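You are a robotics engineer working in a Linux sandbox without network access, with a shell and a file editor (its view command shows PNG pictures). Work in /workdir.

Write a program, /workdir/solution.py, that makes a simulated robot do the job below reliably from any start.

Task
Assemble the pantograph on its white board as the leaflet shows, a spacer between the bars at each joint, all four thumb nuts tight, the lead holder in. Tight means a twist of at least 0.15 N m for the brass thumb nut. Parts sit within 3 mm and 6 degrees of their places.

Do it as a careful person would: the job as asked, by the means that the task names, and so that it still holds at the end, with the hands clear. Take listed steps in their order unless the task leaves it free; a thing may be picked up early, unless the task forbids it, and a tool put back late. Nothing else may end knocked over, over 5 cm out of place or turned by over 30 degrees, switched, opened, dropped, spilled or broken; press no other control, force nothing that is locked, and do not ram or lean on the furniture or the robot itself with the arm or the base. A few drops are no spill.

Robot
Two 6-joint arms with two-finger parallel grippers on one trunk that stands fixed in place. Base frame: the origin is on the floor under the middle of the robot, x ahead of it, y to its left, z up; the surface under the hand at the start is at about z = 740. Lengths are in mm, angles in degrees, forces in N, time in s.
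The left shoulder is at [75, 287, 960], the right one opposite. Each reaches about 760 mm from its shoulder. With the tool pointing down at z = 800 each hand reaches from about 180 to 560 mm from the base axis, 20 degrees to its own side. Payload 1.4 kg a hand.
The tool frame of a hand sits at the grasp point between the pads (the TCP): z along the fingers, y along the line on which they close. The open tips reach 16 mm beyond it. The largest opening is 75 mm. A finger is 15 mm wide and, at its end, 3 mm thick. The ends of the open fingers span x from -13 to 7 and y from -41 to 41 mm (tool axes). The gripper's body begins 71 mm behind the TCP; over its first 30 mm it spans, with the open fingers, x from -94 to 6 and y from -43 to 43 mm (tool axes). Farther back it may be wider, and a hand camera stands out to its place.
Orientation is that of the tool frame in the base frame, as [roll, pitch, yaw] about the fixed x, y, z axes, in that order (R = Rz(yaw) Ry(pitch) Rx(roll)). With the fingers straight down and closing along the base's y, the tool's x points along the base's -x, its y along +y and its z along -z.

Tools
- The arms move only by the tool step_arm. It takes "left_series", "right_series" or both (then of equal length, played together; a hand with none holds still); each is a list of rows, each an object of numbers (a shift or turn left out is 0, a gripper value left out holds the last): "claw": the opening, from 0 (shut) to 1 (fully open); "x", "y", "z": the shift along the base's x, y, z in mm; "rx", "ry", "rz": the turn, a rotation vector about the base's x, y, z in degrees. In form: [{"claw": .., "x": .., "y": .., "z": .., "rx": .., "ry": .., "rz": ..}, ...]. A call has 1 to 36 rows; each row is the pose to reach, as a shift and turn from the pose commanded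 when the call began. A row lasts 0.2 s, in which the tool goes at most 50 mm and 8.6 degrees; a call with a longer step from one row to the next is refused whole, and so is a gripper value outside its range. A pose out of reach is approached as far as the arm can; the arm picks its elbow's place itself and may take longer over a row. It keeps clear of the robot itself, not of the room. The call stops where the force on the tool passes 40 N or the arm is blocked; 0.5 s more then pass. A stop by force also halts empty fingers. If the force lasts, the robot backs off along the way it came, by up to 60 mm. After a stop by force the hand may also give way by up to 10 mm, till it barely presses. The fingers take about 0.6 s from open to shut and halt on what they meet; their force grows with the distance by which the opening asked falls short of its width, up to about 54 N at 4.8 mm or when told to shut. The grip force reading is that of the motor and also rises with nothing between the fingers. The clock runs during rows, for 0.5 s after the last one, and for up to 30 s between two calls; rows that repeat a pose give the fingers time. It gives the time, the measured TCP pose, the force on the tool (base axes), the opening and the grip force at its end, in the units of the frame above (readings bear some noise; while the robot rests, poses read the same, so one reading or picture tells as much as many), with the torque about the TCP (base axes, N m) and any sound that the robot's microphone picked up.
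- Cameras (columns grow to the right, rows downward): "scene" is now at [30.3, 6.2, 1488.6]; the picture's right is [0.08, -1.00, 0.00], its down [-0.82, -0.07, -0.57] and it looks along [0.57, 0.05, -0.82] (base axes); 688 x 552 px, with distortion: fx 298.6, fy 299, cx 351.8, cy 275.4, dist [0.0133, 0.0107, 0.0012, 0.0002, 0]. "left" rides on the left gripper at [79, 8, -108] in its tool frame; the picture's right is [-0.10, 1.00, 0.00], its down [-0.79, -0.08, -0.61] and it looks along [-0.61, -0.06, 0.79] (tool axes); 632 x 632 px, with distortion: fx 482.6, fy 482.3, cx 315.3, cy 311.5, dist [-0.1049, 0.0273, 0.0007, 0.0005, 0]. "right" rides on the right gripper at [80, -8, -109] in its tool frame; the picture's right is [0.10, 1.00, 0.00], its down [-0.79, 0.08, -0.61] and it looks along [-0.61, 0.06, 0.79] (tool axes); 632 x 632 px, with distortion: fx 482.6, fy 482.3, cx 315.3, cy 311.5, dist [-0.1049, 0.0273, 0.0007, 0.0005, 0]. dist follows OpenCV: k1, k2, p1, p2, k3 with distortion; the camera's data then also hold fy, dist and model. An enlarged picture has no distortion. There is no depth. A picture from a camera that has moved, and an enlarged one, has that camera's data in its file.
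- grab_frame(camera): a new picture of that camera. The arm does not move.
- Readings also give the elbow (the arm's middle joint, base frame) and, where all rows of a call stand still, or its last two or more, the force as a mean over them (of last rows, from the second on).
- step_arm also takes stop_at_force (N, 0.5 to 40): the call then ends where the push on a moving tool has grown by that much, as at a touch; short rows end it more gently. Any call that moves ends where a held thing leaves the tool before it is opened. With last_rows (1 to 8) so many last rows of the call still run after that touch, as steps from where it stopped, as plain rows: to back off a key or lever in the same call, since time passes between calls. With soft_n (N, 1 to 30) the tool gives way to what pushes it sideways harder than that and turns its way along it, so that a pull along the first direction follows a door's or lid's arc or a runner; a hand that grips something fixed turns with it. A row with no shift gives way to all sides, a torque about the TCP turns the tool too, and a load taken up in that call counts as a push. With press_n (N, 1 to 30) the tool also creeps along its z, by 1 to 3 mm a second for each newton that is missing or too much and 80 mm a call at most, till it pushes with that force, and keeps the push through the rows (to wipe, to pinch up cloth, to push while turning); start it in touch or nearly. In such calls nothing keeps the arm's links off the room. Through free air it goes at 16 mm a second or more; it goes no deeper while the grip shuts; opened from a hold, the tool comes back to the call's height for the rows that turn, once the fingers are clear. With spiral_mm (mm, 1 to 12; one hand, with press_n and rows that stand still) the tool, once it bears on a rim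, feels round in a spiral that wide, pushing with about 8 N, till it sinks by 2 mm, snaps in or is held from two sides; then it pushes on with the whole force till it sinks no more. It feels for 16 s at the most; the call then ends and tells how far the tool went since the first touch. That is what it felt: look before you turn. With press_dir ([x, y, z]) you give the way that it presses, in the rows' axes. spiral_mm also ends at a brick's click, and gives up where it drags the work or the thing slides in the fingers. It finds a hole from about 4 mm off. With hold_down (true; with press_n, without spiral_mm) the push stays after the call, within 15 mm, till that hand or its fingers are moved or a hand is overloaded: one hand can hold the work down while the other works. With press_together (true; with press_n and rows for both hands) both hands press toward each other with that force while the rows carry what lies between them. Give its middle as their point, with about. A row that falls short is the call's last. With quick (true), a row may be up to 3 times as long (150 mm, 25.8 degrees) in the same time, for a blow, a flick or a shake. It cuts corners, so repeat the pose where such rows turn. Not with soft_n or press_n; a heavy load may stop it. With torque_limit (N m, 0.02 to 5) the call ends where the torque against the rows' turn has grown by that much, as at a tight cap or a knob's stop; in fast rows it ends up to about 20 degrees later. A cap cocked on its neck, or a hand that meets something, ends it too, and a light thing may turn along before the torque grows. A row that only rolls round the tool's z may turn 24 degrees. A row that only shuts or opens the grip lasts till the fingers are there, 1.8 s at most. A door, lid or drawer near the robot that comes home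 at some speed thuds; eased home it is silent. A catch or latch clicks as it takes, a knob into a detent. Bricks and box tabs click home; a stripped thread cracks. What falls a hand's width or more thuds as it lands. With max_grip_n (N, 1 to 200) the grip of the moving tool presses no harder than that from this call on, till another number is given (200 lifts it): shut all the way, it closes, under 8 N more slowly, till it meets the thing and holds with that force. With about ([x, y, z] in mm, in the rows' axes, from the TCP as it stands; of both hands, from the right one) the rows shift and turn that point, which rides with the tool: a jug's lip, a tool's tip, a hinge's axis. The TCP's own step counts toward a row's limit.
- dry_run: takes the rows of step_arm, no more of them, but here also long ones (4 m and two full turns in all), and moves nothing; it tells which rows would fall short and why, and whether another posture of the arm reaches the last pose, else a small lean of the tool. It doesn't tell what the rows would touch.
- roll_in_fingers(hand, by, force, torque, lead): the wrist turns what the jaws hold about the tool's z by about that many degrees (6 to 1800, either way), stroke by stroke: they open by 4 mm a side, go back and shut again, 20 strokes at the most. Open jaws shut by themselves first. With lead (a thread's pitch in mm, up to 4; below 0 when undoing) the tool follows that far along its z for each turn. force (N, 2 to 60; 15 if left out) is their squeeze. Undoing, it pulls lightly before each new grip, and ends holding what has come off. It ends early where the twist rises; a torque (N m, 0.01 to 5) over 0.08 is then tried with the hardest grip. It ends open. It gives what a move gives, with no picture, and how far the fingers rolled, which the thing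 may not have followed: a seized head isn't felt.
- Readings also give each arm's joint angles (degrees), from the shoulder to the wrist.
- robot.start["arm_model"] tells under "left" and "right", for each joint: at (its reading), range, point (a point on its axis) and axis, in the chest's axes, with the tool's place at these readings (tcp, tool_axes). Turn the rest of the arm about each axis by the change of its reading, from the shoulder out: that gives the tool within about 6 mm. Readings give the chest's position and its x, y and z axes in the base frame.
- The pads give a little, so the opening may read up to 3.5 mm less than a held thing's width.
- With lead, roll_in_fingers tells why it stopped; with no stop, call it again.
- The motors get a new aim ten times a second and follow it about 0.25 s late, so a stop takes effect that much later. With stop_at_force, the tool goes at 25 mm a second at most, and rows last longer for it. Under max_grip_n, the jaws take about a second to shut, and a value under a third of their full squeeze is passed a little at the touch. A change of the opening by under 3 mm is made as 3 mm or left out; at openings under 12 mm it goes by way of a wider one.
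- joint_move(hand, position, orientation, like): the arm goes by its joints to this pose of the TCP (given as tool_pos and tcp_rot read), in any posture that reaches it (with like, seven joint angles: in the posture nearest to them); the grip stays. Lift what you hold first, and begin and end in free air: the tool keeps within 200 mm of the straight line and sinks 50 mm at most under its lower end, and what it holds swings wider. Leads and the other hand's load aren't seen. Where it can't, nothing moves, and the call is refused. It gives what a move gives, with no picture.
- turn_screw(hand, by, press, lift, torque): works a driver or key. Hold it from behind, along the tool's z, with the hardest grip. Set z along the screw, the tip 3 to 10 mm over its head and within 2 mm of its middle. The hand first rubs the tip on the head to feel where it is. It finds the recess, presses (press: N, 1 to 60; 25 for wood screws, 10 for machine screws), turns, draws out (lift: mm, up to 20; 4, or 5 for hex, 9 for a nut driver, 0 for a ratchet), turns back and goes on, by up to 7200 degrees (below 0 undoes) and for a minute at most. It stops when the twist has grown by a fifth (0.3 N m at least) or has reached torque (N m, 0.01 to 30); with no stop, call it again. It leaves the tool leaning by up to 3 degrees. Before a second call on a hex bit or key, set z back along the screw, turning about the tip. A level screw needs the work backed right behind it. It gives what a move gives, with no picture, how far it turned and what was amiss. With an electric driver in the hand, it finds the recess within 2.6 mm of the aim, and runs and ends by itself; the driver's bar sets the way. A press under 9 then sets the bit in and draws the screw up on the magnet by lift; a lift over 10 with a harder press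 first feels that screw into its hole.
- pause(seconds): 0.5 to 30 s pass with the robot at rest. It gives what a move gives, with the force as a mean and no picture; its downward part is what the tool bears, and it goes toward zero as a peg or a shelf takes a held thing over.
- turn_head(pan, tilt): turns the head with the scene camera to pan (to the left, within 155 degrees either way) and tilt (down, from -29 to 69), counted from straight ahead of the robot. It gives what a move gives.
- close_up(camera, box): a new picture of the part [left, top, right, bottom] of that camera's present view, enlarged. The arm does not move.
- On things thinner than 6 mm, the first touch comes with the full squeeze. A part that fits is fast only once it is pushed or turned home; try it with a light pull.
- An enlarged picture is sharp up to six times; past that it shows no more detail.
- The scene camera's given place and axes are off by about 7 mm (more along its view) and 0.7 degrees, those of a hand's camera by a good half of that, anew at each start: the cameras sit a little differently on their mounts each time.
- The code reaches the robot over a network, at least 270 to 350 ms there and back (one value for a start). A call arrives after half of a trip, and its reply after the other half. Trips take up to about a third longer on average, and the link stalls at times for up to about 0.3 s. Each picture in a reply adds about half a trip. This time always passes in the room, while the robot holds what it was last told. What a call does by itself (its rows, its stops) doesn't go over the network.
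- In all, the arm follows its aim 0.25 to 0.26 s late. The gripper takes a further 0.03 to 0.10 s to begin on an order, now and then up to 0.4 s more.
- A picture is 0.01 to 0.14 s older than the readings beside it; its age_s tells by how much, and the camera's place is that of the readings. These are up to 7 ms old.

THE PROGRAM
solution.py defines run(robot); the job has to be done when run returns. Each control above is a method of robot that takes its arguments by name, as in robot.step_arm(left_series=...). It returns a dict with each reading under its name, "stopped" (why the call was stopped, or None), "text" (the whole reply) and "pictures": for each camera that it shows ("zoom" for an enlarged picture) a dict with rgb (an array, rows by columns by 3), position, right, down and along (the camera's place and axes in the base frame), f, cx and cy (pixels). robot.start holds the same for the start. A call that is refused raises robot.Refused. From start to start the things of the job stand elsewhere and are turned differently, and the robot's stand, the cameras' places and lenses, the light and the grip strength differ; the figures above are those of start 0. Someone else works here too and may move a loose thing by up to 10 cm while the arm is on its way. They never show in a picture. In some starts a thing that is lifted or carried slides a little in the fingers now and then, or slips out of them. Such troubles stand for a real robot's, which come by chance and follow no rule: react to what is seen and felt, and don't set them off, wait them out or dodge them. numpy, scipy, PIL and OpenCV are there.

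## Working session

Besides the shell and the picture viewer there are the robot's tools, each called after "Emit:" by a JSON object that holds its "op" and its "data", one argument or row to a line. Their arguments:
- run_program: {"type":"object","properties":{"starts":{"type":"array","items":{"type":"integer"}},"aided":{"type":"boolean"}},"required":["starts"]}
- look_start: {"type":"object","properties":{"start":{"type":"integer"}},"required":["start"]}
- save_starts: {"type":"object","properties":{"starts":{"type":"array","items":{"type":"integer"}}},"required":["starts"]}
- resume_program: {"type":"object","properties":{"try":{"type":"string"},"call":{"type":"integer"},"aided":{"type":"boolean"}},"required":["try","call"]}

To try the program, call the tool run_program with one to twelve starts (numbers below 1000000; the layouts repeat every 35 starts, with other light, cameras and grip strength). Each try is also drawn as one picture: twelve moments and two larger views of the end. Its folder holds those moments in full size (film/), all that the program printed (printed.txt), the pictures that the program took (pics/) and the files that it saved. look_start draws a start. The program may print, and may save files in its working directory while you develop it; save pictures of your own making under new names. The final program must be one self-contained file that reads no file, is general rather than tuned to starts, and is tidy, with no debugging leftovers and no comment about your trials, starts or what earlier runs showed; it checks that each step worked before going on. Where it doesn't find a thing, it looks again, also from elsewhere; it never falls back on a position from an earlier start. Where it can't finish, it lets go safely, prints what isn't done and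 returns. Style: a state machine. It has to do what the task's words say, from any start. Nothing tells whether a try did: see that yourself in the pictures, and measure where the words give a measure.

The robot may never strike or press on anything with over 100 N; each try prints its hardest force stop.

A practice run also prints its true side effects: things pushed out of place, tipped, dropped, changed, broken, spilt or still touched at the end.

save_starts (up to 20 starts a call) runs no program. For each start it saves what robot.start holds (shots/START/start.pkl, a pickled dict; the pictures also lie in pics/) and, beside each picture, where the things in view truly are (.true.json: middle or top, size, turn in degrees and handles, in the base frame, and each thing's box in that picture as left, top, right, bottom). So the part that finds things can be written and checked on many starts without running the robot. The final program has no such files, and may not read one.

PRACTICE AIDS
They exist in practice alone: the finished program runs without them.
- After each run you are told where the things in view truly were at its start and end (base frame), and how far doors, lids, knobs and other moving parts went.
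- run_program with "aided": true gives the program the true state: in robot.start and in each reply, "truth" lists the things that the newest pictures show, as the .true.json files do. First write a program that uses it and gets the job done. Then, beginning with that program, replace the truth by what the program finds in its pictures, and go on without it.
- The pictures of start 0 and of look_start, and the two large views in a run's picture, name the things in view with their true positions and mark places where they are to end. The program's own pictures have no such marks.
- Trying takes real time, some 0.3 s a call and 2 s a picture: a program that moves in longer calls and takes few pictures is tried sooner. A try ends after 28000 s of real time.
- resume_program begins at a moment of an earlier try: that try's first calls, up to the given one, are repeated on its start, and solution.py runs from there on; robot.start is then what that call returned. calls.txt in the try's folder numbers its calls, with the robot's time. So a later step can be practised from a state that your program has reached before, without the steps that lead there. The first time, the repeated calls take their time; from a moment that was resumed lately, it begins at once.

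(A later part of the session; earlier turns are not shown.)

```bash
cd /workdir/src; cat geometry.py shapes.py camera.py parts.py kinds.py
```

```text
"""Assembles the pantograph: pivots, lower bars, spacers, upper bars, thumb nuts, lead holder.

Things are found by fitting models of their edges to the pictures. The white board is the
reference for all places, and each arm is calibrated against it. Lengths are in mm, angles
in degrees; a pose is a 4 x 4 matrix, and most helpers also take stacks of them.
"""
import functools
import itertools
import math
from dataclasses import dataclass, field
from enum import Enum, auto

import cv2
import numpy as np
from scipy.spatial import ConvexHull
from scipy.spatial.transform import Rotation
from scipy.stats.qmc import Halton


# ---------------------------------------------------------------- poses

IDENTITY = np.eye(3)
EX, EY, EZ = IDENTITY


def norm(vectors):
    return np.linalg.norm(vectors, axis=-1)


def unit(vectors):
    return vectors / (norm(vectors)[..., None] + 1e-12)


def stack(*columns):
    return np.stack(np.broadcast_arrays(*columns), -1).astype(float)


def turn(axis, angle):
    """The rotation about a coordinate axis (0, 1 or 2)."""
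    c, s = np.cos(np.radians(angle)), np.sin(np.radians(angle))
    R = np.tile(IDENTITY, np.shape(angle) + (1, 1))
    i, j = (axis + 1) % 3, (axis + 2) % 3
    R[..., i, i], R[..., i, j], R[..., j, i], R[..., j, j] = c, -s, s, c
    return R


def rot(vector):
    matrices = Rotation.from_rotvec(np.radians(vector).reshape(-1, 3)).as_matrix()
    return matrices.reshape(np.shape(vector) + (3,))


def rotvec(R):
    return np.degrees(Rotation.from_matrix(R.reshape(-1, 3, 3)).as_rotvec()).reshape(R.shape[:-1])


def pose(R=IDENTITY, p=(0, 0, 0)):
    T = np.zeros(np.broadcast_shapes(np.shape(R)[:-2], np.shape(p)[:-1]) + (4, 4))
    T[..., :3, :3], T[..., :3, 3], T[..., 3, 3] = R, p, 1.0
    return T


def flat(x, y, z, yaw=0.0):
    return pose(turn(2, yaw), stack(x, y, z))


def inv(T):
    R = T[..., :3, :3].swapaxes(-1, -2)
    return pose(R, -(R @ T[..., :3, 3:])[..., 0])


def apply(T, points):
    origin = T[..., :3, 3] if np.ndim(points) == 1 else T[..., None, :3, 3]
    return points @ T[..., :3, :3].swapaxes(-1, -2) + origin


def shifted(T, shift):
    return pose(T[..., :3, :3], T[..., :3, 3] + shift)


def raised(T, height):
    return shifted(T, stack(0, 0, height))


def difference(a, b):
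    """The shift and the rotation vector that take pose b to pose a."""
    turned = rotvec(a[..., :3, :3] @ b[..., :3, :3].swapaxes(-1, -2))
    return np.concatenate([a[..., :3, 3] - b[..., :3, 3], turned], -1)


def displaced(T, change):
    return pose(rot(change[..., 3:]) @ T[..., :3, :3], T[..., :3, 3] + change[..., :3])


def twist(frame, vector):
    """The motion by a shift and a rotation vector that are given in a frame."""
    return frame @ pose(rot(vector[..., 3:]), vector[..., :3]) @ inv(frame)


def heading(vector):
    return np.degrees(np.arctan2(vector[..., 1], vector[..., 0]))


def tilt(T):
    return np.degrees(np.arccos(np.clip(T[..., 2, 2], -1, 1)))


def tool_rot(yaw, pitch):
    """Fingers down and the camera behind them, then leaning back by pitch and heading along yaw."""
    return turn(2, yaw) @ turn(1, 180.0 - np.asarray(pitch))


def combinations(*values):
    return np.array(list(itertools.product(*values)), float)


def grid(*ranges):
    """All combinations of the values -half ... half in steps, for pairs (half, step); 0 stands for none."""
    return combinations(*[np.arange(-(r[0] // r[1]), r[0] // r[1] + 1) * r[1] if r else [0] for r in ranges])


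# ---------------------------------------------------------------- kinematics

SIDE = {"left": 1.0, "right": -1.0}
ARM_BASE = {hand: np.array([60.0, 300.0 * side, 960.0]) for hand, side in SIDE.items()}
JOINT_LOW = np.array([-145.0, -85.0, 22.0, -86.5, 4.0, -116.0])
JOINT_HIGH = np.array([170.0, 115.0, 172.0, 86.5, 176.0, 116.0])
SHOULDER, UPPER_ARM, FOREARM, FOREARM_BEND, WRIST_LINK = 20.0, 264.0, 252.24, 13.76, 74.0
WRIST_IN_TOOL = np.array([-44.0, 0.0, -166.3])


def link_angles(q):
    """How far the upper arm, the forearm and the wrist link lean from the vertical, in radians."""
    return np.radians([q[..., 1], q[..., 1] + q[..., 2] - FOREARM_BEND, q[..., 1] + q[..., 2] + q[..., 3]])


def forward(hand, q):
    """The tool's pose for six joint angles."""
    side, (a, b, c) = SIDE[hand], link_angles(q)
    wrist = stack(SHOULDER + UPPER_ARM * np.sin(a) + FOREARM * np.sin(b) + WRIST_LINK * np.sin(c), 0,
                  UPPER_ARM * np.cos(a) + FOREARM * np.cos(b) + WRIST_LINK * np.cos(c))
    R = turn(1, np.degrees(c)) @ turn(0, -side * (q[..., 4] - 90)) @ turn(2, -side * q[..., 5])
    return pose(turn(2, -side * q[..., 0]), ARM_BASE[hand]) @ pose(R, wrist - R @ WRIST_IN_TOOL)


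def inverse(hand, T):
    """The joint angles for a pose, elbow up; out of reach, the arm is stretched toward it."""
    side, wrist = SIDE[hand], apply(T, WRIST_IN_TOOL) - ARM_BASE[hand]
    R = turn(2, -heading(wrist)) @ T[..., :3, :3]
    lean = np.arctan2(R[..., 0, 2], R[..., 2, 2]) % (2 * np.pi)
    swing, roll = np.arcsin(np.clip(-R[..., 1, 2], -1, 1)), np.arctan2(R[..., 1, 0], R[..., 1, 1])
    out = norm(wrist[..., :2]) - SHOULDER - WRIST_LINK * np.sin(lean)
    up = wrist[..., 2] - WRIST_LINK * np.cos(lean)
    bend = np.arccos(np.clip((out ** 2 + up ** 2 - UPPER_ARM ** 2 - FOREARM ** 2) / (2 * UPPER_ARM * FOREARM), -1, 1))
    rise = np.arctan2(out, up) - np.arctan2(FOREARM * np.sin(bend), UPPER_ARM + FOREARM * np.cos(bend))
    q = np.degrees(stack(-side * np.radians(heading(wrist)), rise, bend, lean - rise - bend, -side * swing, -side * roll))
    return q + [0, 0, FOREARM_BEND, -FOREARM_BEND, 90, 0]


def gravity_loads(hand, q):
    """Rough torques (N m) that the arm's own weight puts on its joints."""
    (a, b, c), swing = link_angles(q), np.radians(q[..., 4] - 90)
    wrist = (0.8 + 0.52 * np.cos(swing)) * np.sin(c)
    elbow = wrist + 4.9 * np.sin(b)
    return stack(0, elbow + 7.9 * np.sin(a), elbow, wrist, 0.52 * np.sin(swing) * np.cos(c), 0)
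# ---------------------------------------------------------------- shapes

CONVEX, CONCAVE, ROD_LEFT, ROD_RIGHT = range(4)


class Solid:
    """A convex body."""

    def __init__(self, corners):
        self.corners = np.asarray(corners, float)
        hull = ConvexHull(self.corners)
        self.planes, self.faces = np.unique(np.round(hull.equations, 5), axis=0), self.corners[hull.simplices]
        self.centre = (self.corners.min(0) + self.corners.max(0)) / 2
        self.radius = norm(self.corners - self.centre).max()

    def skin(self, spacing):
        """Points all over its surface, about that far apart, its corners among them."""
        points = [self.corners]
        for a, b, c in self.faces:
            count = math.ceil(2 * max(norm(a - b), norm(b - c), norm(c - a)) / spacing)
            shares = combinations(range(count + 1), range(count + 1)) / count
            points.append(a + shares[shares.sum(1) <= 1.0001] @ np.array([b - a, c - a]))
        points = np.concatenate(points)
        points = points[np.argsort(-self.depth(points, 2), kind="stable")]
        _, first = np.unique(np.round((points - self.centre) / spacing), axis=0, return_index=True)
        return np.unique(np.r_[self.corners, points[first]], axis=0)

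    def depth(self, points, rank=1):
        """How far points lie outside the nearest face (or the second nearest); below 0 inside."""
        return np.sort(points @ self.planes[:, :3].T + self.planes[:, 3], -1)[..., -rank]


class Shape:
    """A rigid thing as convex solids (for hiding and touching) and sampled edges (for fitting)."""

    STEP = 0.5

    def __init__(self):
        self.solids, self.edges = [], np.zeros((0, 14))

    def _add(self, points, tangents, first, second, radius, mode):
        columns = [np.broadcast_to(c, points.shape) for c in (points, tangents, first, second)]
        self.edges = np.r_[self.edges, np.hstack(columns + [np.broadcast_to([radius, mode], (len(points), 2))])]
        return self

    def line(self, a, b, first=EZ, second=0.0, radius=0.0, mode=CONVEX):
        """An edge between faces with the normals first and second, rounded by radius."""
        a, b = np.asarray(a, float), np.asarray(b, float)
        count = max(1, int(norm(b - a) / self.STEP))
        return self._add(a + np.outer((np.arange(count) + 0.5) / count, b - a), unit(b - a), first, second, radius, mode)

    def ring(self, radius, z, up=1.0, out=1.0, mode=CONVEX, at=(0, 0)):
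        radial = turn(2, np.linspace(0, 360, int(2 * np.pi * radius / self.STEP), endpoint=False)) @ EX
        return self._add(radial * radius + [*at, z], np.cross(EZ, radial), EZ * up, radial * out, 0.0, mode)

    def rod(self, radius, low, high, at=(0, 0)):
        for mode in (ROD_LEFT, ROD_RIGHT):
            self.line([*at, low], [*at, high], 0.0, 0.0, radius, mode)
        return self

    def hull(self, corners):
        self.solids.append(Solid(corners))
        return self

    def block(self, low, high):
        return self.hull(combinations(*zip(low, high)))

    def drum(self, radius, low, high, at=(0, 0)):
        rim = turn(2, np.arange(0, 360, 22.5)) @ EX * radius
        return self.hull(np.r_[rim + [*at, low], rim + [*at, high]])

    def box(self, low, high, radius=0.0, foot=True):
        """A block with its twelve edges, rounded by radius; those of its foot may be left out."""
        inner = np.array([low, high], float) + [[radius], [-radius]]
        for k, si, sj in itertools.product(range(3), (0, 1), (0, 1)):
            i, j, ends = (k + 1) % 3, (k + 2) % 3, inner.copy()
            ends[:, i], ends[:, j] = inner[si, i], inner[sj, j]
            if foot or ends[1, 2] > inner[0, 2]:
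                self.line(*ends, IDENTITY[i] * (2 * si - 1), IDENTITY[j] * (2 * sj - 1), radius)
        return self.block(low, high)

    def skin(self):
        return np.concatenate([solid.skin(4.0) for solid in self.solids])

    def outline(self, eye, stride):
        """The edge points that face an eye, their tangents and, on the silhouette, the way out."""
        e = self.edges[stride // 2::stride]
        point, tangent, first, second, radius, mode = e[:, :3], e[:, 3:6], e[:, 6:9], e[:, 9:12], e[:, 12:13], e[:, 13]
        ray = unit(eye - point)
        facing = stack((first * ray).sum(1), (second * ray).sum(1))
        is_rod, crease, across = mode >= ROD_LEFT, (facing > 0.02).all(1), np.cross(tangent, ray)
        keep = np.where(mode == CONCAVE, (facing > 0.12).all(1), (facing > 0.02).any(1) | is_rod) & (norm(across) > 0.2)
        sign = np.where(is_rod, np.where(mode == ROD_LEFT, 1.0, -1.0), np.sign((across * (first + second)).sum(1)))
        out = np.where(crease[:, None], (first + second) * 0.7071, unit(across) * sign[:, None])
        rim = (~crease & (norm(second) > 0) | is_rod)[:, None]
        return (point + radius * out)[keep], tangent[keep], (out * rim)[keep]


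@dataclass(eq=False)
class Body:
    """A shape at a pose. As a cover it counts as larger by margin."""
    shape: Shape
    pose: np.ndarray
    margin: float = -0.35


def moved(bodies, motion):
    return [Body(body.shape, motion @ body.pose, body.margin) for body in bodies]


def hidden(points, eye, bodies):
    """Which points lie behind one of the bodies, as seen from the eye."""
    result = np.zeros(len(points), bool)
    for body in bodies:
        start, rays = apply(inv(body.pose), eye), (points - eye) @ body.pose[:3, :3]
        squares = (rays * rays).sum(1)
        for solid in body.shape.solids:
            share = np.clip(rays @ (solid.centre - start) / squares, 0, 1)
            near = norm(start + rays * share[:, None] - solid.centre) < solid.radius + abs(body.margin)
            index = np.flatnonzero(near & ~result)
            if len(index):
                slope = rays[index] @ solid.planes[:, :3].T
                slope[np.abs(slope) < 1e-9] = 1e-9
                cut = (body.margin - solid.planes[:, :3] @ start - solid.planes[:, 3]) / slope
                enter, leave = np.where(slope < 0, cut, 0).max(1), np.where(slope > 0, cut, 1).min(1)
                result[index] = np.maximum(enter, 0) < np.minimum(leave, 1)
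    return result


class Relief:
    """The height of everything on the table, on a grid of millimetres."""

    LOW, SIZE = np.array([-100, -850]), np.array([1100, 1700])

    def __init__(self, bodies, ground):
        self.levels = {0: np.full(self.SIZE, ground, np.float32)}
        for body in bodies:
            for solid in body.shape.solids:
                self._draw(solid, body.pose)

    def _draw(self, solid, T):
        corners = apply(T, solid.corners)[:, :2] - self.LOW
        low, high = (np.clip(v, 0, self.SIZE).astype(int) for v in (corners.min(0), corners.max(0) + 2))
        x, y = np.ogrid[low[0]:high[0], low[1]:high[1]]
        top, bottom = np.inf, -np.inf
        for a, b, c, d in solid.planes @ inv(T):
            z = -(a * (x + self.LOW[0]) + b * (y + self.LOW[1]) + d) / (c if abs(c) > 1e-6 else 1e-6)
            top, bottom = (top, np.maximum(bottom, z)) if c < -1e-6 else (np.minimum(top, z), bottom)
        patch = self.levels[0][low[0]:high[0], low[1]:high[1]]
        patch[:] = np.where(top > bottom, np.maximum(patch, top), patch)

    def height(self, points, reach=0):
        """The greatest height within a reach of each point."""
        if reach not in self.levels:
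            outline = cv2.getStructuringElement(cv2.MORPH_ELLIPSE if reach < 16 else cv2.MORPH_RECT, (2 * reach + 1,) * 2)
            self.levels[reach] = cv2.dilate(self.levels[0], outline)
        i, j = (np.clip(points[..., k] + (0.5 - self.LOW[k]), 0, self.SIZE[k] - 1).astype(np.int32) for k in (0, 1))
        return self.levels[reach][i, j]

    def clearance(self, poses, points, reach=0):
        """For each pose, the least height of points that ride with it over what is within their reach."""
        stacked, points, least = poses.reshape(-1, 4, 4).astype(np.float32), points.astype(np.float32), []
        for chunk in np.array_split(stacked, len(stacked) * len(points) // 400000 + 1):
            placed = apply(chunk, points)
            least.append((placed[..., 2] - self.height(placed, reach)).min(-1))
        return np.concatenate(least).reshape(poses.shape[:-2])
# ---------------------------------------------------------------- pictures

@dataclass(eq=False)
class View:
    """A picture with its lens, the pose of its camera and what may be in the way in it."""
    rgb: np.ndarray
    camera: np.ndarray
    focal: np.ndarray
    centre: np.ndarray
    dist: np.ndarray
    covers: tuple = ()
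    source: "View" = None

    @classmethod
    def of(cls, picture):
        u, _, v = np.linalg.svd(np.column_stack([picture["right"], picture["down"], picture["along"]]))
        return cls(np.asarray(picture["rgb"]), pose(u @ v, picture["position"]),
                   stack(picture["f"], picture.get("fy", picture["f"])), stack(picture["cx"], picture["cy"]),
                   np.asarray(picture.get("dist", np.zeros(5)), float))
< truncated lines 351-484 >
... len(J) < 10:
            return Fit(motion, vector, np.asarray(sigma, float), 0.0, len(J))
        step = np.zeros((6, 1))
        for tolerance in np.geomspace(reach * 0.6, max(0.6, reach * 0.25), 5):
            weight = height ** 2 / (height ** 2 + 0.04 ** 2) / (1 + ((miss - J @ step) / tolerance) ** 2) ** 2
            information = J.T @ (J * weight) + prior
            step = np.linalg.solve(information, J.T @ (weight * miss) - prior @ vector[:, None])
        vector = vector + step[:, 0]
    support = float(np.mean((np.abs(miss - J @ step) < 1.2) & (height > 0.025)))
    return Fit(twist(frame, vector), vector, np.sqrt(np.diag(np.linalg.inv(information))), support, len(J))


def search_edges(view, bodies, frame, vectors, blur, covers=()):
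    """The edge strength that the bodies gather under each of many trial motions."""
    points, tangents, _ = visible_edges(view, bodies, covers)
    if len(points) < 10:
        return np.zeros(len(vectors))
    chosen = np.linspace(0, len(points) - 1, min(len(points), 160)).astype(int)
    products, scores = gradient_products(view.tone, blur), []
    for motions in np.array_split(twist(frame, vectors), len(vectors) // 1500 + 1):
        trial = apply(motions, points[chosen])
        pixels, normals = edge_normals(view, trial, apply(pose(motions[:, :3, :3]), tangents[chosen]))
        scores.append((edge_strength(sample(products, pixels), normals) * view.shows(trial)).mean(1))
    return np.concatenate(scores)


def align(shots, frame, sigma, vectors, blur=2.0, tries=2, covers=(), **options):
    """The best fit from the most promising of the trial motions."""
    scores = sum(search_edges(view, bodies, frame, vectors, blur, covers) for view, bodies in shots)
    steps, fits = [np.diff(np.unique(values)).min(initial=np.inf) for values in vectors.T], []
    for _ in range(min(tries, len(vectors))):
        start = vectors[scores.argmax()]
        fits.append(fit_edges(shots, frame, sigma, start, covers=covers, **options))
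        scores[(np.abs(vectors - start) < 1.5 * np.array(steps)).all(1)] = -1.0
    return max(fits, key=lambda fit: fit.support)
# ---------------------------------------------------------------- the kit

TABLE, MAT_TOP, BOARD_TOP = 740.0, 749.0, 756.0
SPOTS = {"anchor": (-83, 122), "tracer": (-83, 0), "pencil": (-83, -122), "left": (7, 61), "right": (7, -61), "top": (97, 0)}
POCKETS = ("tracer", "pencil", "left", "right", "top")
LINK = math.dist(SPOTS["left"], SPOTS["top"])
POCKET_DEPTH, STUD_TIP, SLEEVE_TIP = 6.0, 41.0, 35.0


def board_shape():
    """The board's edges, its pockets and its anchor pin; the origin is in the middle of its top."""
    shape = Shape().box([-125, -148, -16], [125, 148, 0], foot=False)
    shape.solids = []
    for spot, out in itertools.product(POCKETS, (EX, EY, -EX, -EY)):
        centre, along = stack(*SPOTS[spot], 0), np.cross(EZ, out)
        shape.line(centre + out * 11.4 - along * 10, centre + out * 11.4 + along * 10)
        for depth, half in ((1.0, 8.0), (POCKET_DEPTH, 5.5)):
            middle = centre + out * 10.4 - EZ * depth
            shape.line(middle - along * half, middle + along * half, EZ, -out, mode=CONCAVE)
    at = SPOTS["anchor"]
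    shape.ring(14, 2, at=at).ring(9, 12, at=at).rod(9, 5, 12, at).rod(3, 14, 28, at).ring(2, 30, at=at)
    return shape.drum(14, 0, 2, at).drum(9, 2, 12, at).drum(3, 12, 30, at)


def slab_shape():
    """The bulk of the board, with a slight rise on each pocket so that nothing is laid there."""
    shape = Shape().block([-125, -148, -16], [125, 148, 0])
    for x, y in map(SPOTS.get, POCKETS):
        shape.block([x - 12, y - 12, -1], [x + 12, y + 12, 0.3])
    return shape


def mat_shape():
    return Shape().box([-150, -130, -9], [150, 130, 0], foot=False)


def rack_shape():
    return Shape().box([-44, -116, 0], [-36, 116, 12], foot=False).box([36, -116, 0], [44, 116, 12], foot=False)


def stands_shape():
    """The holder's stand and the spacers' pedestals on the mat of small parts."""
    shape = Shape().box([102.5, -35, 0], [132.5, -5, 41], foot=False)
    for y in (90, 35, -20, -75):
        shape.drum(6.5, 0, 8, (-25, y))
    return shape


def leaflet_shape():
    """The leaflet, leaning back from its lower edge at the origin."""
    corners = np.array([[0, -210, 8], [0, 210, 8], [150, 210, 268], [150, -210, 268]])
    shape = Shape().hull(np.r_[corners, corners * [1, 1, 0]])
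    for a, b in zip(corners, np.roll(corners, 1, 0)):
        shape.line(a, b, -EX)
    return shape


def pivot_shape():
    shape = Shape().box([-10, -10, 0], [10, 10, 18], 0.9).ring(3, 18, mode=CONCAVE)
    return shape.rod(3, 19, 45.5).ring(2, 47).drum(3, 18, 47)


def socket_shape():
    shape = Shape().box([-10, -10, 0], [10, 10, 28], 0.3).ring(7, 28, mode=CONCAVE)
    return shape.rod(7, 28.5, 39).ring(6, 41).drum(7, 28, 41)


def spacer_shape():
    shape = Shape().ring(10, 4).ring(10, 0, up=-1).ring(3.3, 4, out=0).ring(3.3, 0, up=-1, out=0)
    return shape.rod(10, 0.5, 3.5).drum(10, 0, 4)


def nut_shape():
    shape = Shape().ring(12.3, 13).ring(12.3, 4, up=-1).ring(3.3, 13, out=0).ring(3.3, 0, up=-1, out=0)
    return shape.ring(7, 0, up=-1, out=0).rod(12.3, 4.5, 12.5).drum(12.3, 4, 13).drum(7, 0, 4)


def bar_shape(half, eyelets):
    """A bar along x; an eyelet is its place and its inner and outer radius."""
    shape = Shape().box([-half, -11, 0], [half, 11, 6], 0.3)
    for x, inner, outer in eyelets:
        shape.ring(inner, 6, out=0, at=(x, 0)).ring(outer, 6, out=0, at=(x, 0))
    return shape


def holder_shape():
    shape = Shape().rod(4, 8, 37).rod(6, 39, 97).ring(6, 38, up=-1).ring(6, 62, up=0).ring(4.2, 100)
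    return shape.drum(1, 0, 6).drum(4, 6, 38).drum(6, 38, 100)


BOARD, SLAB, MAT, RACK, STANDS, LEAFLET = (
    board_shape(), slab_shape(), mat_shape(), rack_shape(), stands_shape(), leaflet_shape())
PLATFORM = Body(Shape().block([-100, -425, TABLE], [172, 425, 900]), pose())
HOLDER_IN_STAND = flat(117.5, -20, 4)
# ---------------------------------------------------------------- the gripper and the kinds of parts

FINGER_NEAR, FINGER_FAR, FINGER_TIP, FULL_OPENING = 5.5, -4.5, 16.0, 75.0
FINGER_SLICES = ((FINGER_TIP, FINGER_FAR, 2.6), (-10.3, -27.0, 7.3), (-35.0, -52.0, 16.5), (-54.0, -96.0, 26.0))
PITCHES = (-32, -24, -12, 0, 10, 20, 28, 35, 40, 44, 48)
PLAY, NUT_WIDTH = 12.0, 25.0


@functools.lru_cache
def finger_solids(gap):
    """Both fingers, slice by slice from their tips, and the body that they ride on."""
    shape = Shape()
    for slices, side in itertools.product(zip(FINGER_SLICES, FINGER_SLICES[1:]), (1, -1)):
        shape.hull([[x, side * (gap / 2 + y), z] for z, far, thick in slices for x in (FINGER_NEAR, far) for y in (0, thick)])
    half = max(gap / 2 + 27, 46)
    return shape.block([-97, -half, -92], [7, half, -54])


@functools.lru_cache
def gripper_points(gap):
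    """Points on the wrist, on the body with the camera, and on the fingertips, each with the reach it stands for."""
    solids = finger_solids(gap).solids
    wrist = Shape().block([-96, -30, -150], [-14, 30, -92]).block([-125, -50, -275], [0, 50, -145])
    camera = Shape().block([0, -14, -127], [80, 14, -111])
    camera.hull([[x, y, z] for x, z in ((70, -115), (88, -101), (102, -119), (84, -133)) for y in (-21, 21)])
    groups = (wrist.solids, 22.0, 15), (solids[2:] + camera.solids, 8.0, 5), (solids[:2], 3.0, 1)
    return [(np.concatenate([solid.skin(spacing) for solid in group]), reach) for group, spacing, reach in groups]


def finger_outline(gap):
    """The edges of the fingertips as the hand's own camera sees them."""
    shape = Shape()
    for side in (1, -1):
        points = [[FINGER_NEAR, side * (gap / 2 + y), z] for z, y in ((13.7, 3.0), (-10.3, 7.3), (-19.3, 10.7))]
        tip = [[FINGER_NEAR, side * (gap / 2 + y), 15.95] for y in (1.55, 2.05)]
        for a, b in [*zip(points, points[1:]), *[tip] * 8]:
            shape.line(a, b, EX)
    return shape


@dataclass(eq=False)
class Grasp:
    """A way to hold a part: the tool's pose in its frame, and its width between the fingers."""
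    tool: np.ndarray
    width: float
    cost: float


def grasps(width, anchor, rolls, leans=(0,), depth=5.0, floor=-np.inf, cost=0.0):
    """Grasps with an anchor point a depth up between the fingertips; from above, these stay over a floor."""
    found = []
    for roll, lean, pitch in itertools.product(rolls, leans, PITCHES):
        R = tool_rot(roll, lean + pitch)
        T = pose(R, anchor - R @ [0.5, 0, FINGER_TIP - depth])
        lowest = apply(T, stack([FINGER_NEAR, FINGER_FAR], 0, FINGER_TIP))[:, 2].min()
        found.append(Grasp(raised(T, 0.0 if lean else max(0.0, floor - lowest)), width, cost))
    return found


def attitudes(yaws, tilts, rolls=(0,)):
    yaw, lean, roll = combinations(yaws, tilts, rolls).T
    return turn(2, yaw) @ turn(1, lean) @ turn(2, roll)


@dataclass(eq=False)
class Kind:
    """A kind of part.

    Its colour is the least and greatest brightness and the redness and blueness, as logarithms against
    the mats' grey, of the block between the two corners. It rests level or leans in the given attitudes,
    and looks the same after each of so many turns about its z.
    """
    name: str
    shape: Shape
    colour: tuple
    corners: tuple
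    turns: int
    level: np.ndarray
    leaning: np.ndarray
    candidates: list = field(repr=False)

    def __post_init__(self):
        self.centre, self.size = np.mean(self.corners, 0), np.ptp(self.corners, axis=0)
        self.core = self.centre + self.size * grid((0.3, 0.1), (0.3, 0.3), (0.3, 0.3))
        self.reach = np.abs(self.shape.skin - self.centre).max(0)
        self.span = 2 * norm(self.shape.skin - self.centre).max()
        self.long = self.size[0] > 100
        leans = np.unique(np.round(tilt(self.level)))
        self.rests = attitudes([0], leans, range(0, 360, 90 if self.turns > 2 else 360))

    def grasps(self):
        """Those candidates in which the gripper touches the part only with its pads."""
        def clear(grasp):
            points = np.concatenate([points for points, _ in gripper_points(grasp.width + 2)[1:]])
            return all(solid.depth(apply(grasp.tool, points)).min() > 0.5 for solid in self.shape.solids)
        return list(filter(clear, self.candidates))

    def likeness(self, rgb, grey):
        """Between 0 and 1: how well each pixel fits its colour."""
        darkest, brightest, red, blue = self.colour
        level = np.log((rgb + 8.0) / (grey + 8.0))
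        tint = np.hypot(level[..., 0] - level[..., 1] - red, level[..., 2] - level[..., 1] - blue)
        shade = level.max(-1) - np.clip(level.max(-1), darkest, brightest)
        return np.exp(-0.5 * (tint / (0.09 + 0.22 * math.hypot(red, blue))) ** 2 - 0.5 * (shade / 0.12) ** 2).astype(np.float32)


ROUND, SQUARE, ANY_LEAN = range(0, 360, 20), range(0, 360, 90), (0, -90, 90)


def block_kind(name, shape, colour, height, neck):
    level = np.r_[attitudes(range(0, 90, 10), [0]), attitudes(range(0, 360, 10), [90])]
    leaning = attitudes(range(0, 360, 15), (26, 42, 58, 72), (0, 22, 45, 68))
    by_block = grasps(20, stack(0, 0, height - 6), SQUARE, ANY_LEAN, floor=9.0, cost=0.1)
    return Kind(name, shape, colour, ([-10, -10, 0], [10, 10, height]), 4, level, leaning, by_block + neck)


def pivot_kind(name, colour):
    by_stud = grasps(6, stack(0, 0, 31), ROUND, depth=8.0) + grasps(6, stack(0, 0, 38), ROUND, (-90, 90), cost=0.5)
    return block_kind(name, pivot_shape(), colour, 18, by_stud)


def bar_kind(name, colour, half, turns, eyelets):
    places = np.arange(-4, 5) * (half - 22) / 4
    holds = [grasps(22, stack(x, 0, 3), (0, 180), floor=floor, cost=cost + (x / 110) ** 2)
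             for x in places for floor, cost in ((-3.0, 0.0), (0.6, 0.3))]
    level = attitudes(np.arange(0, 360 / turns, 2.5), [0])
    return Kind(name, bar_shape(half, eyelets), colour, ([-half, -11, 4], [half, 11, 6]), turns, level, level[:0], sum(holds, []))


def eyelets(*places):
    return [(x * LINK, 3.3, 5.5) for x in places]


BLACK = pivot_kind("black pivot", (-3.0, -0.7, 0.0, 0.02))
RED = pivot_kind("red tracer pivot", (-1.3, 0.4, 0.95, -0.06))
GREEN = block_kind("green pencil socket", socket_shape(), (-1.5, -0.2, -0.5, -0.35), 28,
                   grasps(14, stack(0, 0, 35), ROUND, floor=29.5, cost=0.1))
BROWN = bar_kind("long brown bar", (-1.4, -0.35, 0.29, -0.2), 121.7, 2, eyelets(-1, -1 / 3, 0, 1 / 3, 1))
BLUE = bar_kind("long blue bar", (-1.0, 0.3, -0.4, 0.45), 121.7, 1, eyelets(-1, -1 / 3, 0, 1 / 3) + [(LINK, 7.3, 9.5)])
PALE = bar_kind("short pale bar", (-0.5, 0.5, 0.2, -0.35), 67.4, 2, eyelets(-0.5, 0.5))
SPACER = Kind("spacer", spacer_shape(), (0.1, 1.0, 0.0, -0.02), ([-10, -10, 2], [10, 10, 4]), 18,
              attitudes([0], [0]), attitudes(range(0, 360, 30), (15, 32, 50, 70)),
              grasps(20, stack(0, 0, 2), ROUND, floor=-4.0) + grasps(20, stack(0, 0, 2), ROUND, floor=0.4, cost=0.4))
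NUT = Kind("thumb nut", nut_shape(), (-0.8, 0.6, 0.2, -0.74), ([-12, -12, 4], [12, 12, 13]), 18,
           np.r_[attitudes([0], (0, 180)), attitudes(range(0, 360, 15), [90])], attitudes(range(0, 360, 30), (22, 45, 135, 158)),
           grasps(NUT_WIDTH, stack(0, 0, 8.5), ROUND, (0, -90, 90, 180), floor=3.0))
HOLDER = Kind("lead holder", holder_shape(), (-0.9, 0.4, 0.67, -0.6), ([-6, -6, 62], [6, 6, 100]), 18,
              attitudes(range(0, 360, 5), [90]), attitudes(range(0, 360, 6), (72, 82, 98, 108)),
              grasps(12, stack(0, 0, 72), ROUND, ANY_LEAN, cost=0.2) + grasps(12, stack(0, 0, 72), ROUND, depth=9.0))


@dataclass(eq=False)
class Goal:
    """A place on the board. A part engages a depth above its seat and is let go a drop above it."""
    kind: Kind
    name: str
    seat: np.ndarray
    depth: float
    drop: float = 0.0


def in_pocket(kind, spot):
    return Goal(kind, f"{kind.name} in the {spot} pocket", flat(*SPOTS[spot], -POCKET_DEPTH), POCKET_DEPTH)


def between(kind, a, b, height):
    ends = np.array([SPOTS[a], SPOTS[b]])
    seat = flat(*ends.mean(0), height, heading(ends[1] - ends[0]))
    return Goal(kind, f"{kind.name} from {a} to {b}", seat, STUD_TIP - height)


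def on_stud(kind, spot, height, drop):
    return Goal(kind, f"{kind.name} on the {spot} joint", flat(*SPOTS[spot], height), STUD_TIP - height, drop)


JOINTS = ("top", "left", "right", "tracer")
GOALS = [
    in_pocket(GREEN, "pencil"), in_pocket(RED, "tracer"), *(in_pocket(BLACK, spot) for spot in JOINTS[:3]),
    between(BROWN, "anchor", "top", 12.0), between(PALE, "tracer", "right", 12.0),
    *(on_stud(SPACER, spot, 18.0, 7.0) for spot in JOINTS),
    between(PALE, "left", "tracer", 22.0), between(BLUE, "top", "pencil", 22.0),
    *(on_stud(NUT, spot, 28.0, 6.0) for spot in JOINTS),
    Goal(HOLDER, "lead holder in the socket", flat(*SPOTS["pencil"], SLEEVE_TIP - 38), 38.0)]
KINDS = (BLUE, BROWN, PALE, HOLDER, GREEN, RED, NUT, BLACK, SPACER)
```

```bash
cd /workdir/src; cat scene.py
```

```text
# ---------------------------------------------------------------- the scene

class Trouble(Exception):
    """A step did not work out; the program looks at the scene anew."""


@dataclass(eq=False)
class Part:
    """A part at its last known pose (None if that is unknown); once mounted, it rides with the board."""
    kind: Kind
    pose: np.ndarray = None
    goal: Goal = None
    tight: bool = False
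    failures: int = 0

    @property
    def body(self):
        return Body(self.kind.shape, self.pose)

    @property
    def centre(self):
        return apply(self.pose, self.kind.centre)

    def fits(self, seen):
        """Whether a pose in which it is seen is as good as its own."""
        ends = self.kind.centre + np.diag(self.kind.reach * [1, 0, 1])
        miss = apply(seen, np.r_[ends, 2 * self.kind.centre - ends]) - apply(self.pose, np.r_[ends, 2 * self.kind.centre - ends])
        return norm(miss[1, :2]) < 3.0 and np.abs(miss[:, 2]).max() < 2.5 and tilt(seen) < 6


class Scene:
    """What is known of the things on the table."""

    FOUND = 0.55

    def __init__(self, robot):
        self.robot, self.parts = robot, [Part(goal.kind) for goal in GOALS]
        self.board, self.mats, self.leaflet, self.front = None, {}, None, 0.0
        self.correction, self.greys, self.doubted = pose(), {}, []

    def fixtures(self):
        if self.board is None:
            return []
        return [Body(BOARD, self.board), Body(LEAFLET, self.leaflet), *(Body(shape, T) for shape, T in self.mats.items())]

    def known(self, without=None):
        return [part for part in self.parts if part.pose is not None and part is not without]

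    def bodies(self, without=None):
        """All that is known and may hide something."""
        return self.fixtures() + [part.body for part in self.known(without)]

    def assembly(self):
        return [Body(BOARD, self.board)] + [part.body for part in self.parts if part.goal]

    def ground(self, things=(), level=TABLE):
        plates = [Body(SLAB, self.board), *(Body(MAT, T) for T in self.mats.values())] if self.mats else []
        return Relief([PLATFORM, *plates, *self.fixtures(), *things], level)

    def relief(self, without=None):
        return self.ground([part.body for part in self.known(without)])

    def skyline(self):
        """The relief to travel over: nowhere lower than a part that may stand there unknown."""
        return self.ground([part.body for part in self.known()], MAT_TOP + 42 if self.mats else 900.0)

    def loose(self, kind):
        return [part for part in self.parts if part.kind is kind and not part.goal]

    def missing(self):
        return [part for part in self.parts if part.pose is None]

    def move_board(self, seen):
        for part in self.parts:
            if part.goal:
                part.pose = levelled(seen) @ inv(self.board) @ part.pose
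        self.board = levelled(seen)

    # Looking from the head.

    def overview(self, lens=None, point=None, span=None):
        view = take_picture(self.robot, "scene", lens, point, span)
        view.camera = self.correction @ view.camera
        return view

    def find_board(self, wide):
        """Finds the board. At first its known height and level also correct the pose of the head's camera."""
        first, guess = self.board is None, flat(500, 90, BOARD_TOP)
        fit = align([(wide, [Body(BOARD, guess)])], guess, [300, 300, 10 if first else 0.1, 0.01, 0.01, 30],
                    grid((222, 6), (252, 6), 0, 0, 0, (21, 3)), 1.5, 6, reaches=(4, 3, 2, 2))
        guess = fit.motion @ guess
        close = self.overview(wide, guess[:3, 3], 400)
        mounted = [] if first else moved(self.assembly()[1:], guess @ inv(self.board))
        fit = align([(close, [Body(BOARD, guess), *mounted])], guess, [9, 9, 9, 1, 1, 2] if first else [9, 9, 0.1, 0.01, 0.01, 2],
                    grid((6, 2), (6, 2), 0, 0, 0, (2, 1)))
        log("board", fit.support, fit.count, fit.vector)  # DEV
        if fit.support < 0.4:
            raise Trouble("the board is not to be seen")
        seen = fit.motion @ guess
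        if first:
            self.correction = levelled(seen) @ inv(seen)
            wide.camera = self.correction @ wide.camera
        return levelled(seen)

    def find_mat(self, wide, board, fittings, side):
        """The pose of the mat on one side of the board, and an enlarged view of that side."""
        guess = flat(board[0, 3], board[1, 3] + 305 * side, MAT_TOP)
        bodies = [Body(MAT, guess), Body(fittings, guess)]
        rough = align([(wide, bodies)], guess, [300, 300, 0.1, 0.01, 0.01, 20],
                      grid((160, 5), (150, 5), 0, 0, 0, (6, 3)), 1.2, 4, reaches=(4, 3, 2, 2)).motion
        close = self.overview(wide, (rough @ guess)[:3, 3], 560)
        fit = align([(close, moved(bodies, rough))], rough @ guess, [5, 5, 0.1, 0.01, 0.01, 2], grid((6, 2), (6, 2), 0, 0, 0, (2, 1)))
        if fit.support < 0.4:
            raise Trouble("a mat is not to be seen")
        return fit.motion @ rough @ guess, close

    def find_leaflet(self, wide, mats):
        x, y, _ = np.mean([T[:3, 3] for T in mats.values()], 0)
        guess = flat(x + 185, y, TABLE)
        fit = align([(wide, [Body(LEAFLET, guess)])], guess, [50, 90, 1, 0.01, 1, 3],
                    grid((60, 4), (140, 4), 0, 0, 0, 0), 1.2, 3, reaches=(4, 3, 2, 2))
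        return fit.motion @ guess if fit.support > 0.6 else guess

    def find_front(self, wide, mats):
        """Where the table begins: the nearest line before the mats that still has the colour beside them."""
        xs = min(T[0, 3] for T in mats.values()) - 168 - np.arange(0, 150, 2.0)
        ys = np.linspace(*(T[1, 3] for T in mats.values()), 40)
        level = np.log(sample(wide.rgb, wide.project(stack(xs[:, None], ys, TABLE))) + 8.0)
        tint = np.median(level - level.mean(-1, keepdims=True), 1)
        return xs[np.argmax(np.append(norm(tint - tint[0])[1:], 1.0) > 0.06)]

    def survey(self):
        """Finds the fixtures and all loose parts that the head's camera shows."""
        wide = self.overview()
        board = self.find_board(wide)
        (rack, left), (stands, right) = self.find_mat(wide, board, RACK, 1), self.find_mat(wide, board, STANDS, -1)
        mats = {RACK: rack, STANDS: stands}
        self.move_board(board)
        self.mats, self.leaflet, self.front = mats, self.find_leaflet(wide, mats), self.find_front(wide, mats)
        views = [left, self.overview(wide, stack((rack[0, 3] + stands[0, 3]) / 2, board[1, 3], MAT_TOP), 560), right]
        self.note_grey("scene", right)
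        for kind in KINDS:
            parts = self.loose(kind)
            earlier = [part.pose for part in parts if part.pose is not None]
            for part in parts:
                part.pose = None
            self.discover(views, "scene", kind)
            for T in earlier:
                free = [part for part in parts if part.pose is None]
                if free and not self.overlaps(kind, T):
                    free[0].pose = T
        for view in [wide] + views:  # DEV
            overlay(view, self.bodies(), name=f"s{id(view) % 97}")  # DEV

    def note_grey(self, camera, view):
        """Learns the mats' grey in a camera from a view that shows enough of them."""
        points = np.concatenate([apply(T, grid((140, 10), (120, 10), 0)) for T in self.mats.values()])
        points = points[view.shows(points)]
        points = points[~hidden(points, view.eye, [*self.bodies(), *view.covers])]
        if len(points) > 100:
            self.greys[camera] = np.percentile(sample(view.rgb, view.project(points)), 65, axis=0)

    # Finding parts.

    def discover(self, views, camera, kind):
        """Looks for the parts of a kind whose place is unknown."""
        wanted = [part for part in self.loose(kind) if part.pose is None]
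        if not wanted or camera not in self.greys:
            return
        grey, relief, found = self.greys[camera], self.relief(), []
        if kind is HOLDER:
            home = self.mats[STANDS] @ HOLDER_IN_STAND
            found = [Matcher(view, grey, kind, apply(home, kind.centre), 1.8, self.bodies()).best(home, grid((4, 1), (4, 1)))
                     for view in views]
        proposals = sorted((p for view in views for p in self.proposals(view, grey, kind)), key=lambda p: -p[0])
        tried = []
        for _, view, point in proposals:
            enough = sum(merit > self.FOUND + 0.1 for merit, _ in found) >= len(wanted)
            if enough or len(tried) > len(wanted) + 5:
                break
            if all(norm(point - other) > 14 for other in tried):
                tried.append(point)
                found.append(self.recognise(view, grey, kind, point, relief))
        for merit, T in sorted(found, key=lambda f: -f[0]):
            if T is not None:  # DEV
                log("  seen", kind.name, merit, apply(T, kind.centre), tilt(T), heading(T[:3, 2 if tilt(T) > 10 else 0]), self.overlaps(kind, T))  # DEV
            if wanted and merit > self.FOUND and not self.overlaps(kind, T) and not (camera == "scene" and self.doubts(kind, T)):
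                wanted.pop().pose = T

    def doubts(self, kind, T):
        """Whether a hand has looked in vain for such a part in that pose."""
        return any(body.shape is kind.shape and norm((body.pose - T)[:3, 3]) < 6 and abs(tilt(body.pose) - tilt(T)) < 12
                   for body in self.doubted)

    def overlaps(self, kind, T):
        """Whether a part at that pose would lie within something that is known."""
        points = apply(T, kind.centre + 0.8 * (kind.core - kind.centre))
        inside = [solid.depth(apply(inv(body.pose), points)) < 1.0 for body in self.bodies() for solid in body.shape.solids]
        twins = [part for part in self.parts if part.kind is kind and part.pose is not None]
        return np.any(inside, 0).mean() > 0.5 or any(norm(part.centre - apply(T, kind.centre)) < 14 for part in twins)

    def proposals(self, view, grey, kind):
        """Points where a patch of the kind's colour and size, or a round rim of its size, stands out."""
        ys = [T[1, 3] for T in self.mats.values()]
        plane = stack(np.arange(self.front - 10, self.leaflet[0, 3] + 90, 2.0)[:, None],
                      np.arange(min(ys) - 260, max(ys) + 230, 2.0), 752.0)
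        alike = [part.body for part in self.parts if part.kind is kind and part.pose is not None]
        alike += self.fixtures() if kind is BLACK else [Body(LEAFLET, self.leaflet)]
        shown = view.shows(plane, 12)
        shown[shown] = ~hidden(plane[shown], view.eye, [Body(b.shape, b.pose, 1.5) for b in [*alike, *view.covers]])
        rgb = sample(cv2.GaussianBlur(view.rgb, (0, 0), 0.7), view.project(plane))
        likeness, (length, width) = kind.likeness(rgb, grey) * shown, kind.size[:2]
        offsets = stack(*np.ogrid[-length / 2 - 14:length / 2 + 15:2, -length / 2 - 14:length / 2 + 15:2])
        response = np.zeros(shown.shape, np.float32)
        for yaw in range(0, 180, 4 if length > width else 180):
            outside = (np.abs(offsets @ turn(2, yaw)[:2, :2]) - [length / 2, width / 2]).max(-1)
            inner, outer = outside < 0, (outside > 5) & (outside < 12)
            response = np.maximum(response, cv2.filter2D(likeness, -1, inner / inner.sum() - outer / outer.sum()))
        if kind is SPACER:
            products, rim = gradient_products(np.log(rgb.astype(np.float32) + 40), 0.6), turn(2, np.arange(0, 360, 15))[:, :2, 0]
            rims = [np.roll(edge_strength(products, way[::-1]), np.round(-5 * way).astype(int), (0, 1)) for way in rim]
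            response = np.maximum(response, 1.5 * np.mean(rims, 0) * shown)
        peaks = (response == cv2.dilate(response, np.ones((9, 9)))) & (response > 0.15)
        return [(value, view, point) for value, point in zip(response[peaks], plane[peaks])]

    def recognise(self, view, grey, kind, point, relief):
        """The merit and the pose of the best match near a point, in any attitude in which the kind may rest."""
        R, covers = np.r_[kind.level, kind.leaning], self.bodies()
        poses = settled(kind, pose(R, point - R @ kind.centre), view.eye, relief, 3.0)
        rough, exact = (Matcher(view, grey, kind, apply(poses[0], kind.centre), scale, covers)
                        for scale in (1.3, np.clip(view.scale(point), 1.8, 3.5)))
        trials = [rough.best(T, grid((12, 1.5), (12, 1.5))) for T in poses]
        order, results = np.argsort([-merit for merit, _ in trials]), []
        for k in [*order[order < len(kind.level)][:3], *order[order >= len(kind.level)][:4]]:
            T, leans = trials[k][1], k >= len(kind.level)
            for reaches in ((5, 4, 3), (3, 2, 2)):
                T = settled(kind, T[None], view.eye, relief, 0.5)[0]
                sigma = [6, 6, 1, 8, 8, 8] if leans else [6, 6, 0.5, 0.5, 0.5, 8]
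                T = fit_edges([(exact.view, [Body(kind.shape, T)])], pose(p=apply(T, kind.centre)), sigma,
                              reaches=reaches, covers=covers).motion @ T
            results.append((exact.best(T)[0] - 0.025 * leans - 0.015 * (tilt(T) > 10), T))
        return max(results, key=lambda result: result[0])


def levelled(board):
    return flat(*board[:2, 3], BOARD_TOP, heading(board[:3, 0]))


def settled(kind, poses, eye, relief, step):
    """Slides each pose along its line of sight to the lowest place at which the part is clear of the relief."""
    rays = apply(poses, kind.centre) - eye
    lifts = TABLE - apply(poses, kind.shape.skin)[..., 2].min(1) + np.arange(0, 60, step)[:, None]
    trials = shifted(poses, lifts[..., None] * rays / rays[:, 2:])
    free = relief.clearance(trials, kind.shape.skin[::math.ceil(step)]) > -0.4
    return trials[free.argmax(0), np.arange(len(poses))]


class Matcher:
    """Rates poses of a part in a cropped view: edges where it has them, its colour within and not around."""

    def __init__(self, whole, grey, kind, point, scale, covers):
        self.view = view = whole.crop(point, kind.span + 30, scale)
        self.kind = kind
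        steps = (np.arange(view.size[0]) - view.centre[0]) / view.focal[0]
        rays = apply(pose(view.camera[:3, :3]), stack(steps[None], steps[:, None], 1.0).reshape(-1, 3))
        points = view.eye + rays * (norm(point - view.eye) - kind.size[1] / 2)
        clear = (view.shows(points, 0) & ~hidden(points, view.eye, [*covers, *view.covers])).reshape(view.size)
        self.layers = np.dstack([gradient_products(view.tone, 1.1), clear]).astype(np.float32)
        self.likeness = np.where(clear, kind.likeness(view.rgb, grey), 0.4).astype(np.float32)

    def best(self, T, offsets=np.zeros((1, 2))):
        """The best merit under shifts by some pixels, and the pose so shifted."""
        view, offsets = self.view, offsets[:, None]
        points, tangents, outward = visible_edges(view, [Body(self.kind.shape, T)], spacing=max(3.5, self.kind.span / 25))
        if len(points) < 10:
            return 0.0, T
        pixels, normals = edge_normals(view, points, tangents)
        layers = sample(self.layers, pixels + offsets)
        edges = (edge_strength(layers[..., :3], normals) * layers[..., 3]).sum(1) / (layers[..., 3].sum(1) + 12)
        rim = (points + 2.5 * outward)[norm(outward) > 0.5]
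        within, around = (sample(self.likeness, view.project(p) + offsets).sum(1) / max(len(p), 1)
                          for p in (apply(T, self.kind.core), rim))
        merits = edges + 0.35 * (within - around)
        centre = apply(T, self.kind.centre)
        ray = view.camera[:3, :3] @ stack(*(view.project(centre) + offsets[merits.argmax(), 0] - view.centre) / view.focal, 1.0)
        return merits.max(), shifted(T, view.eye + ray * (centre - view.eye)[2] / ray[2] - centre)
```

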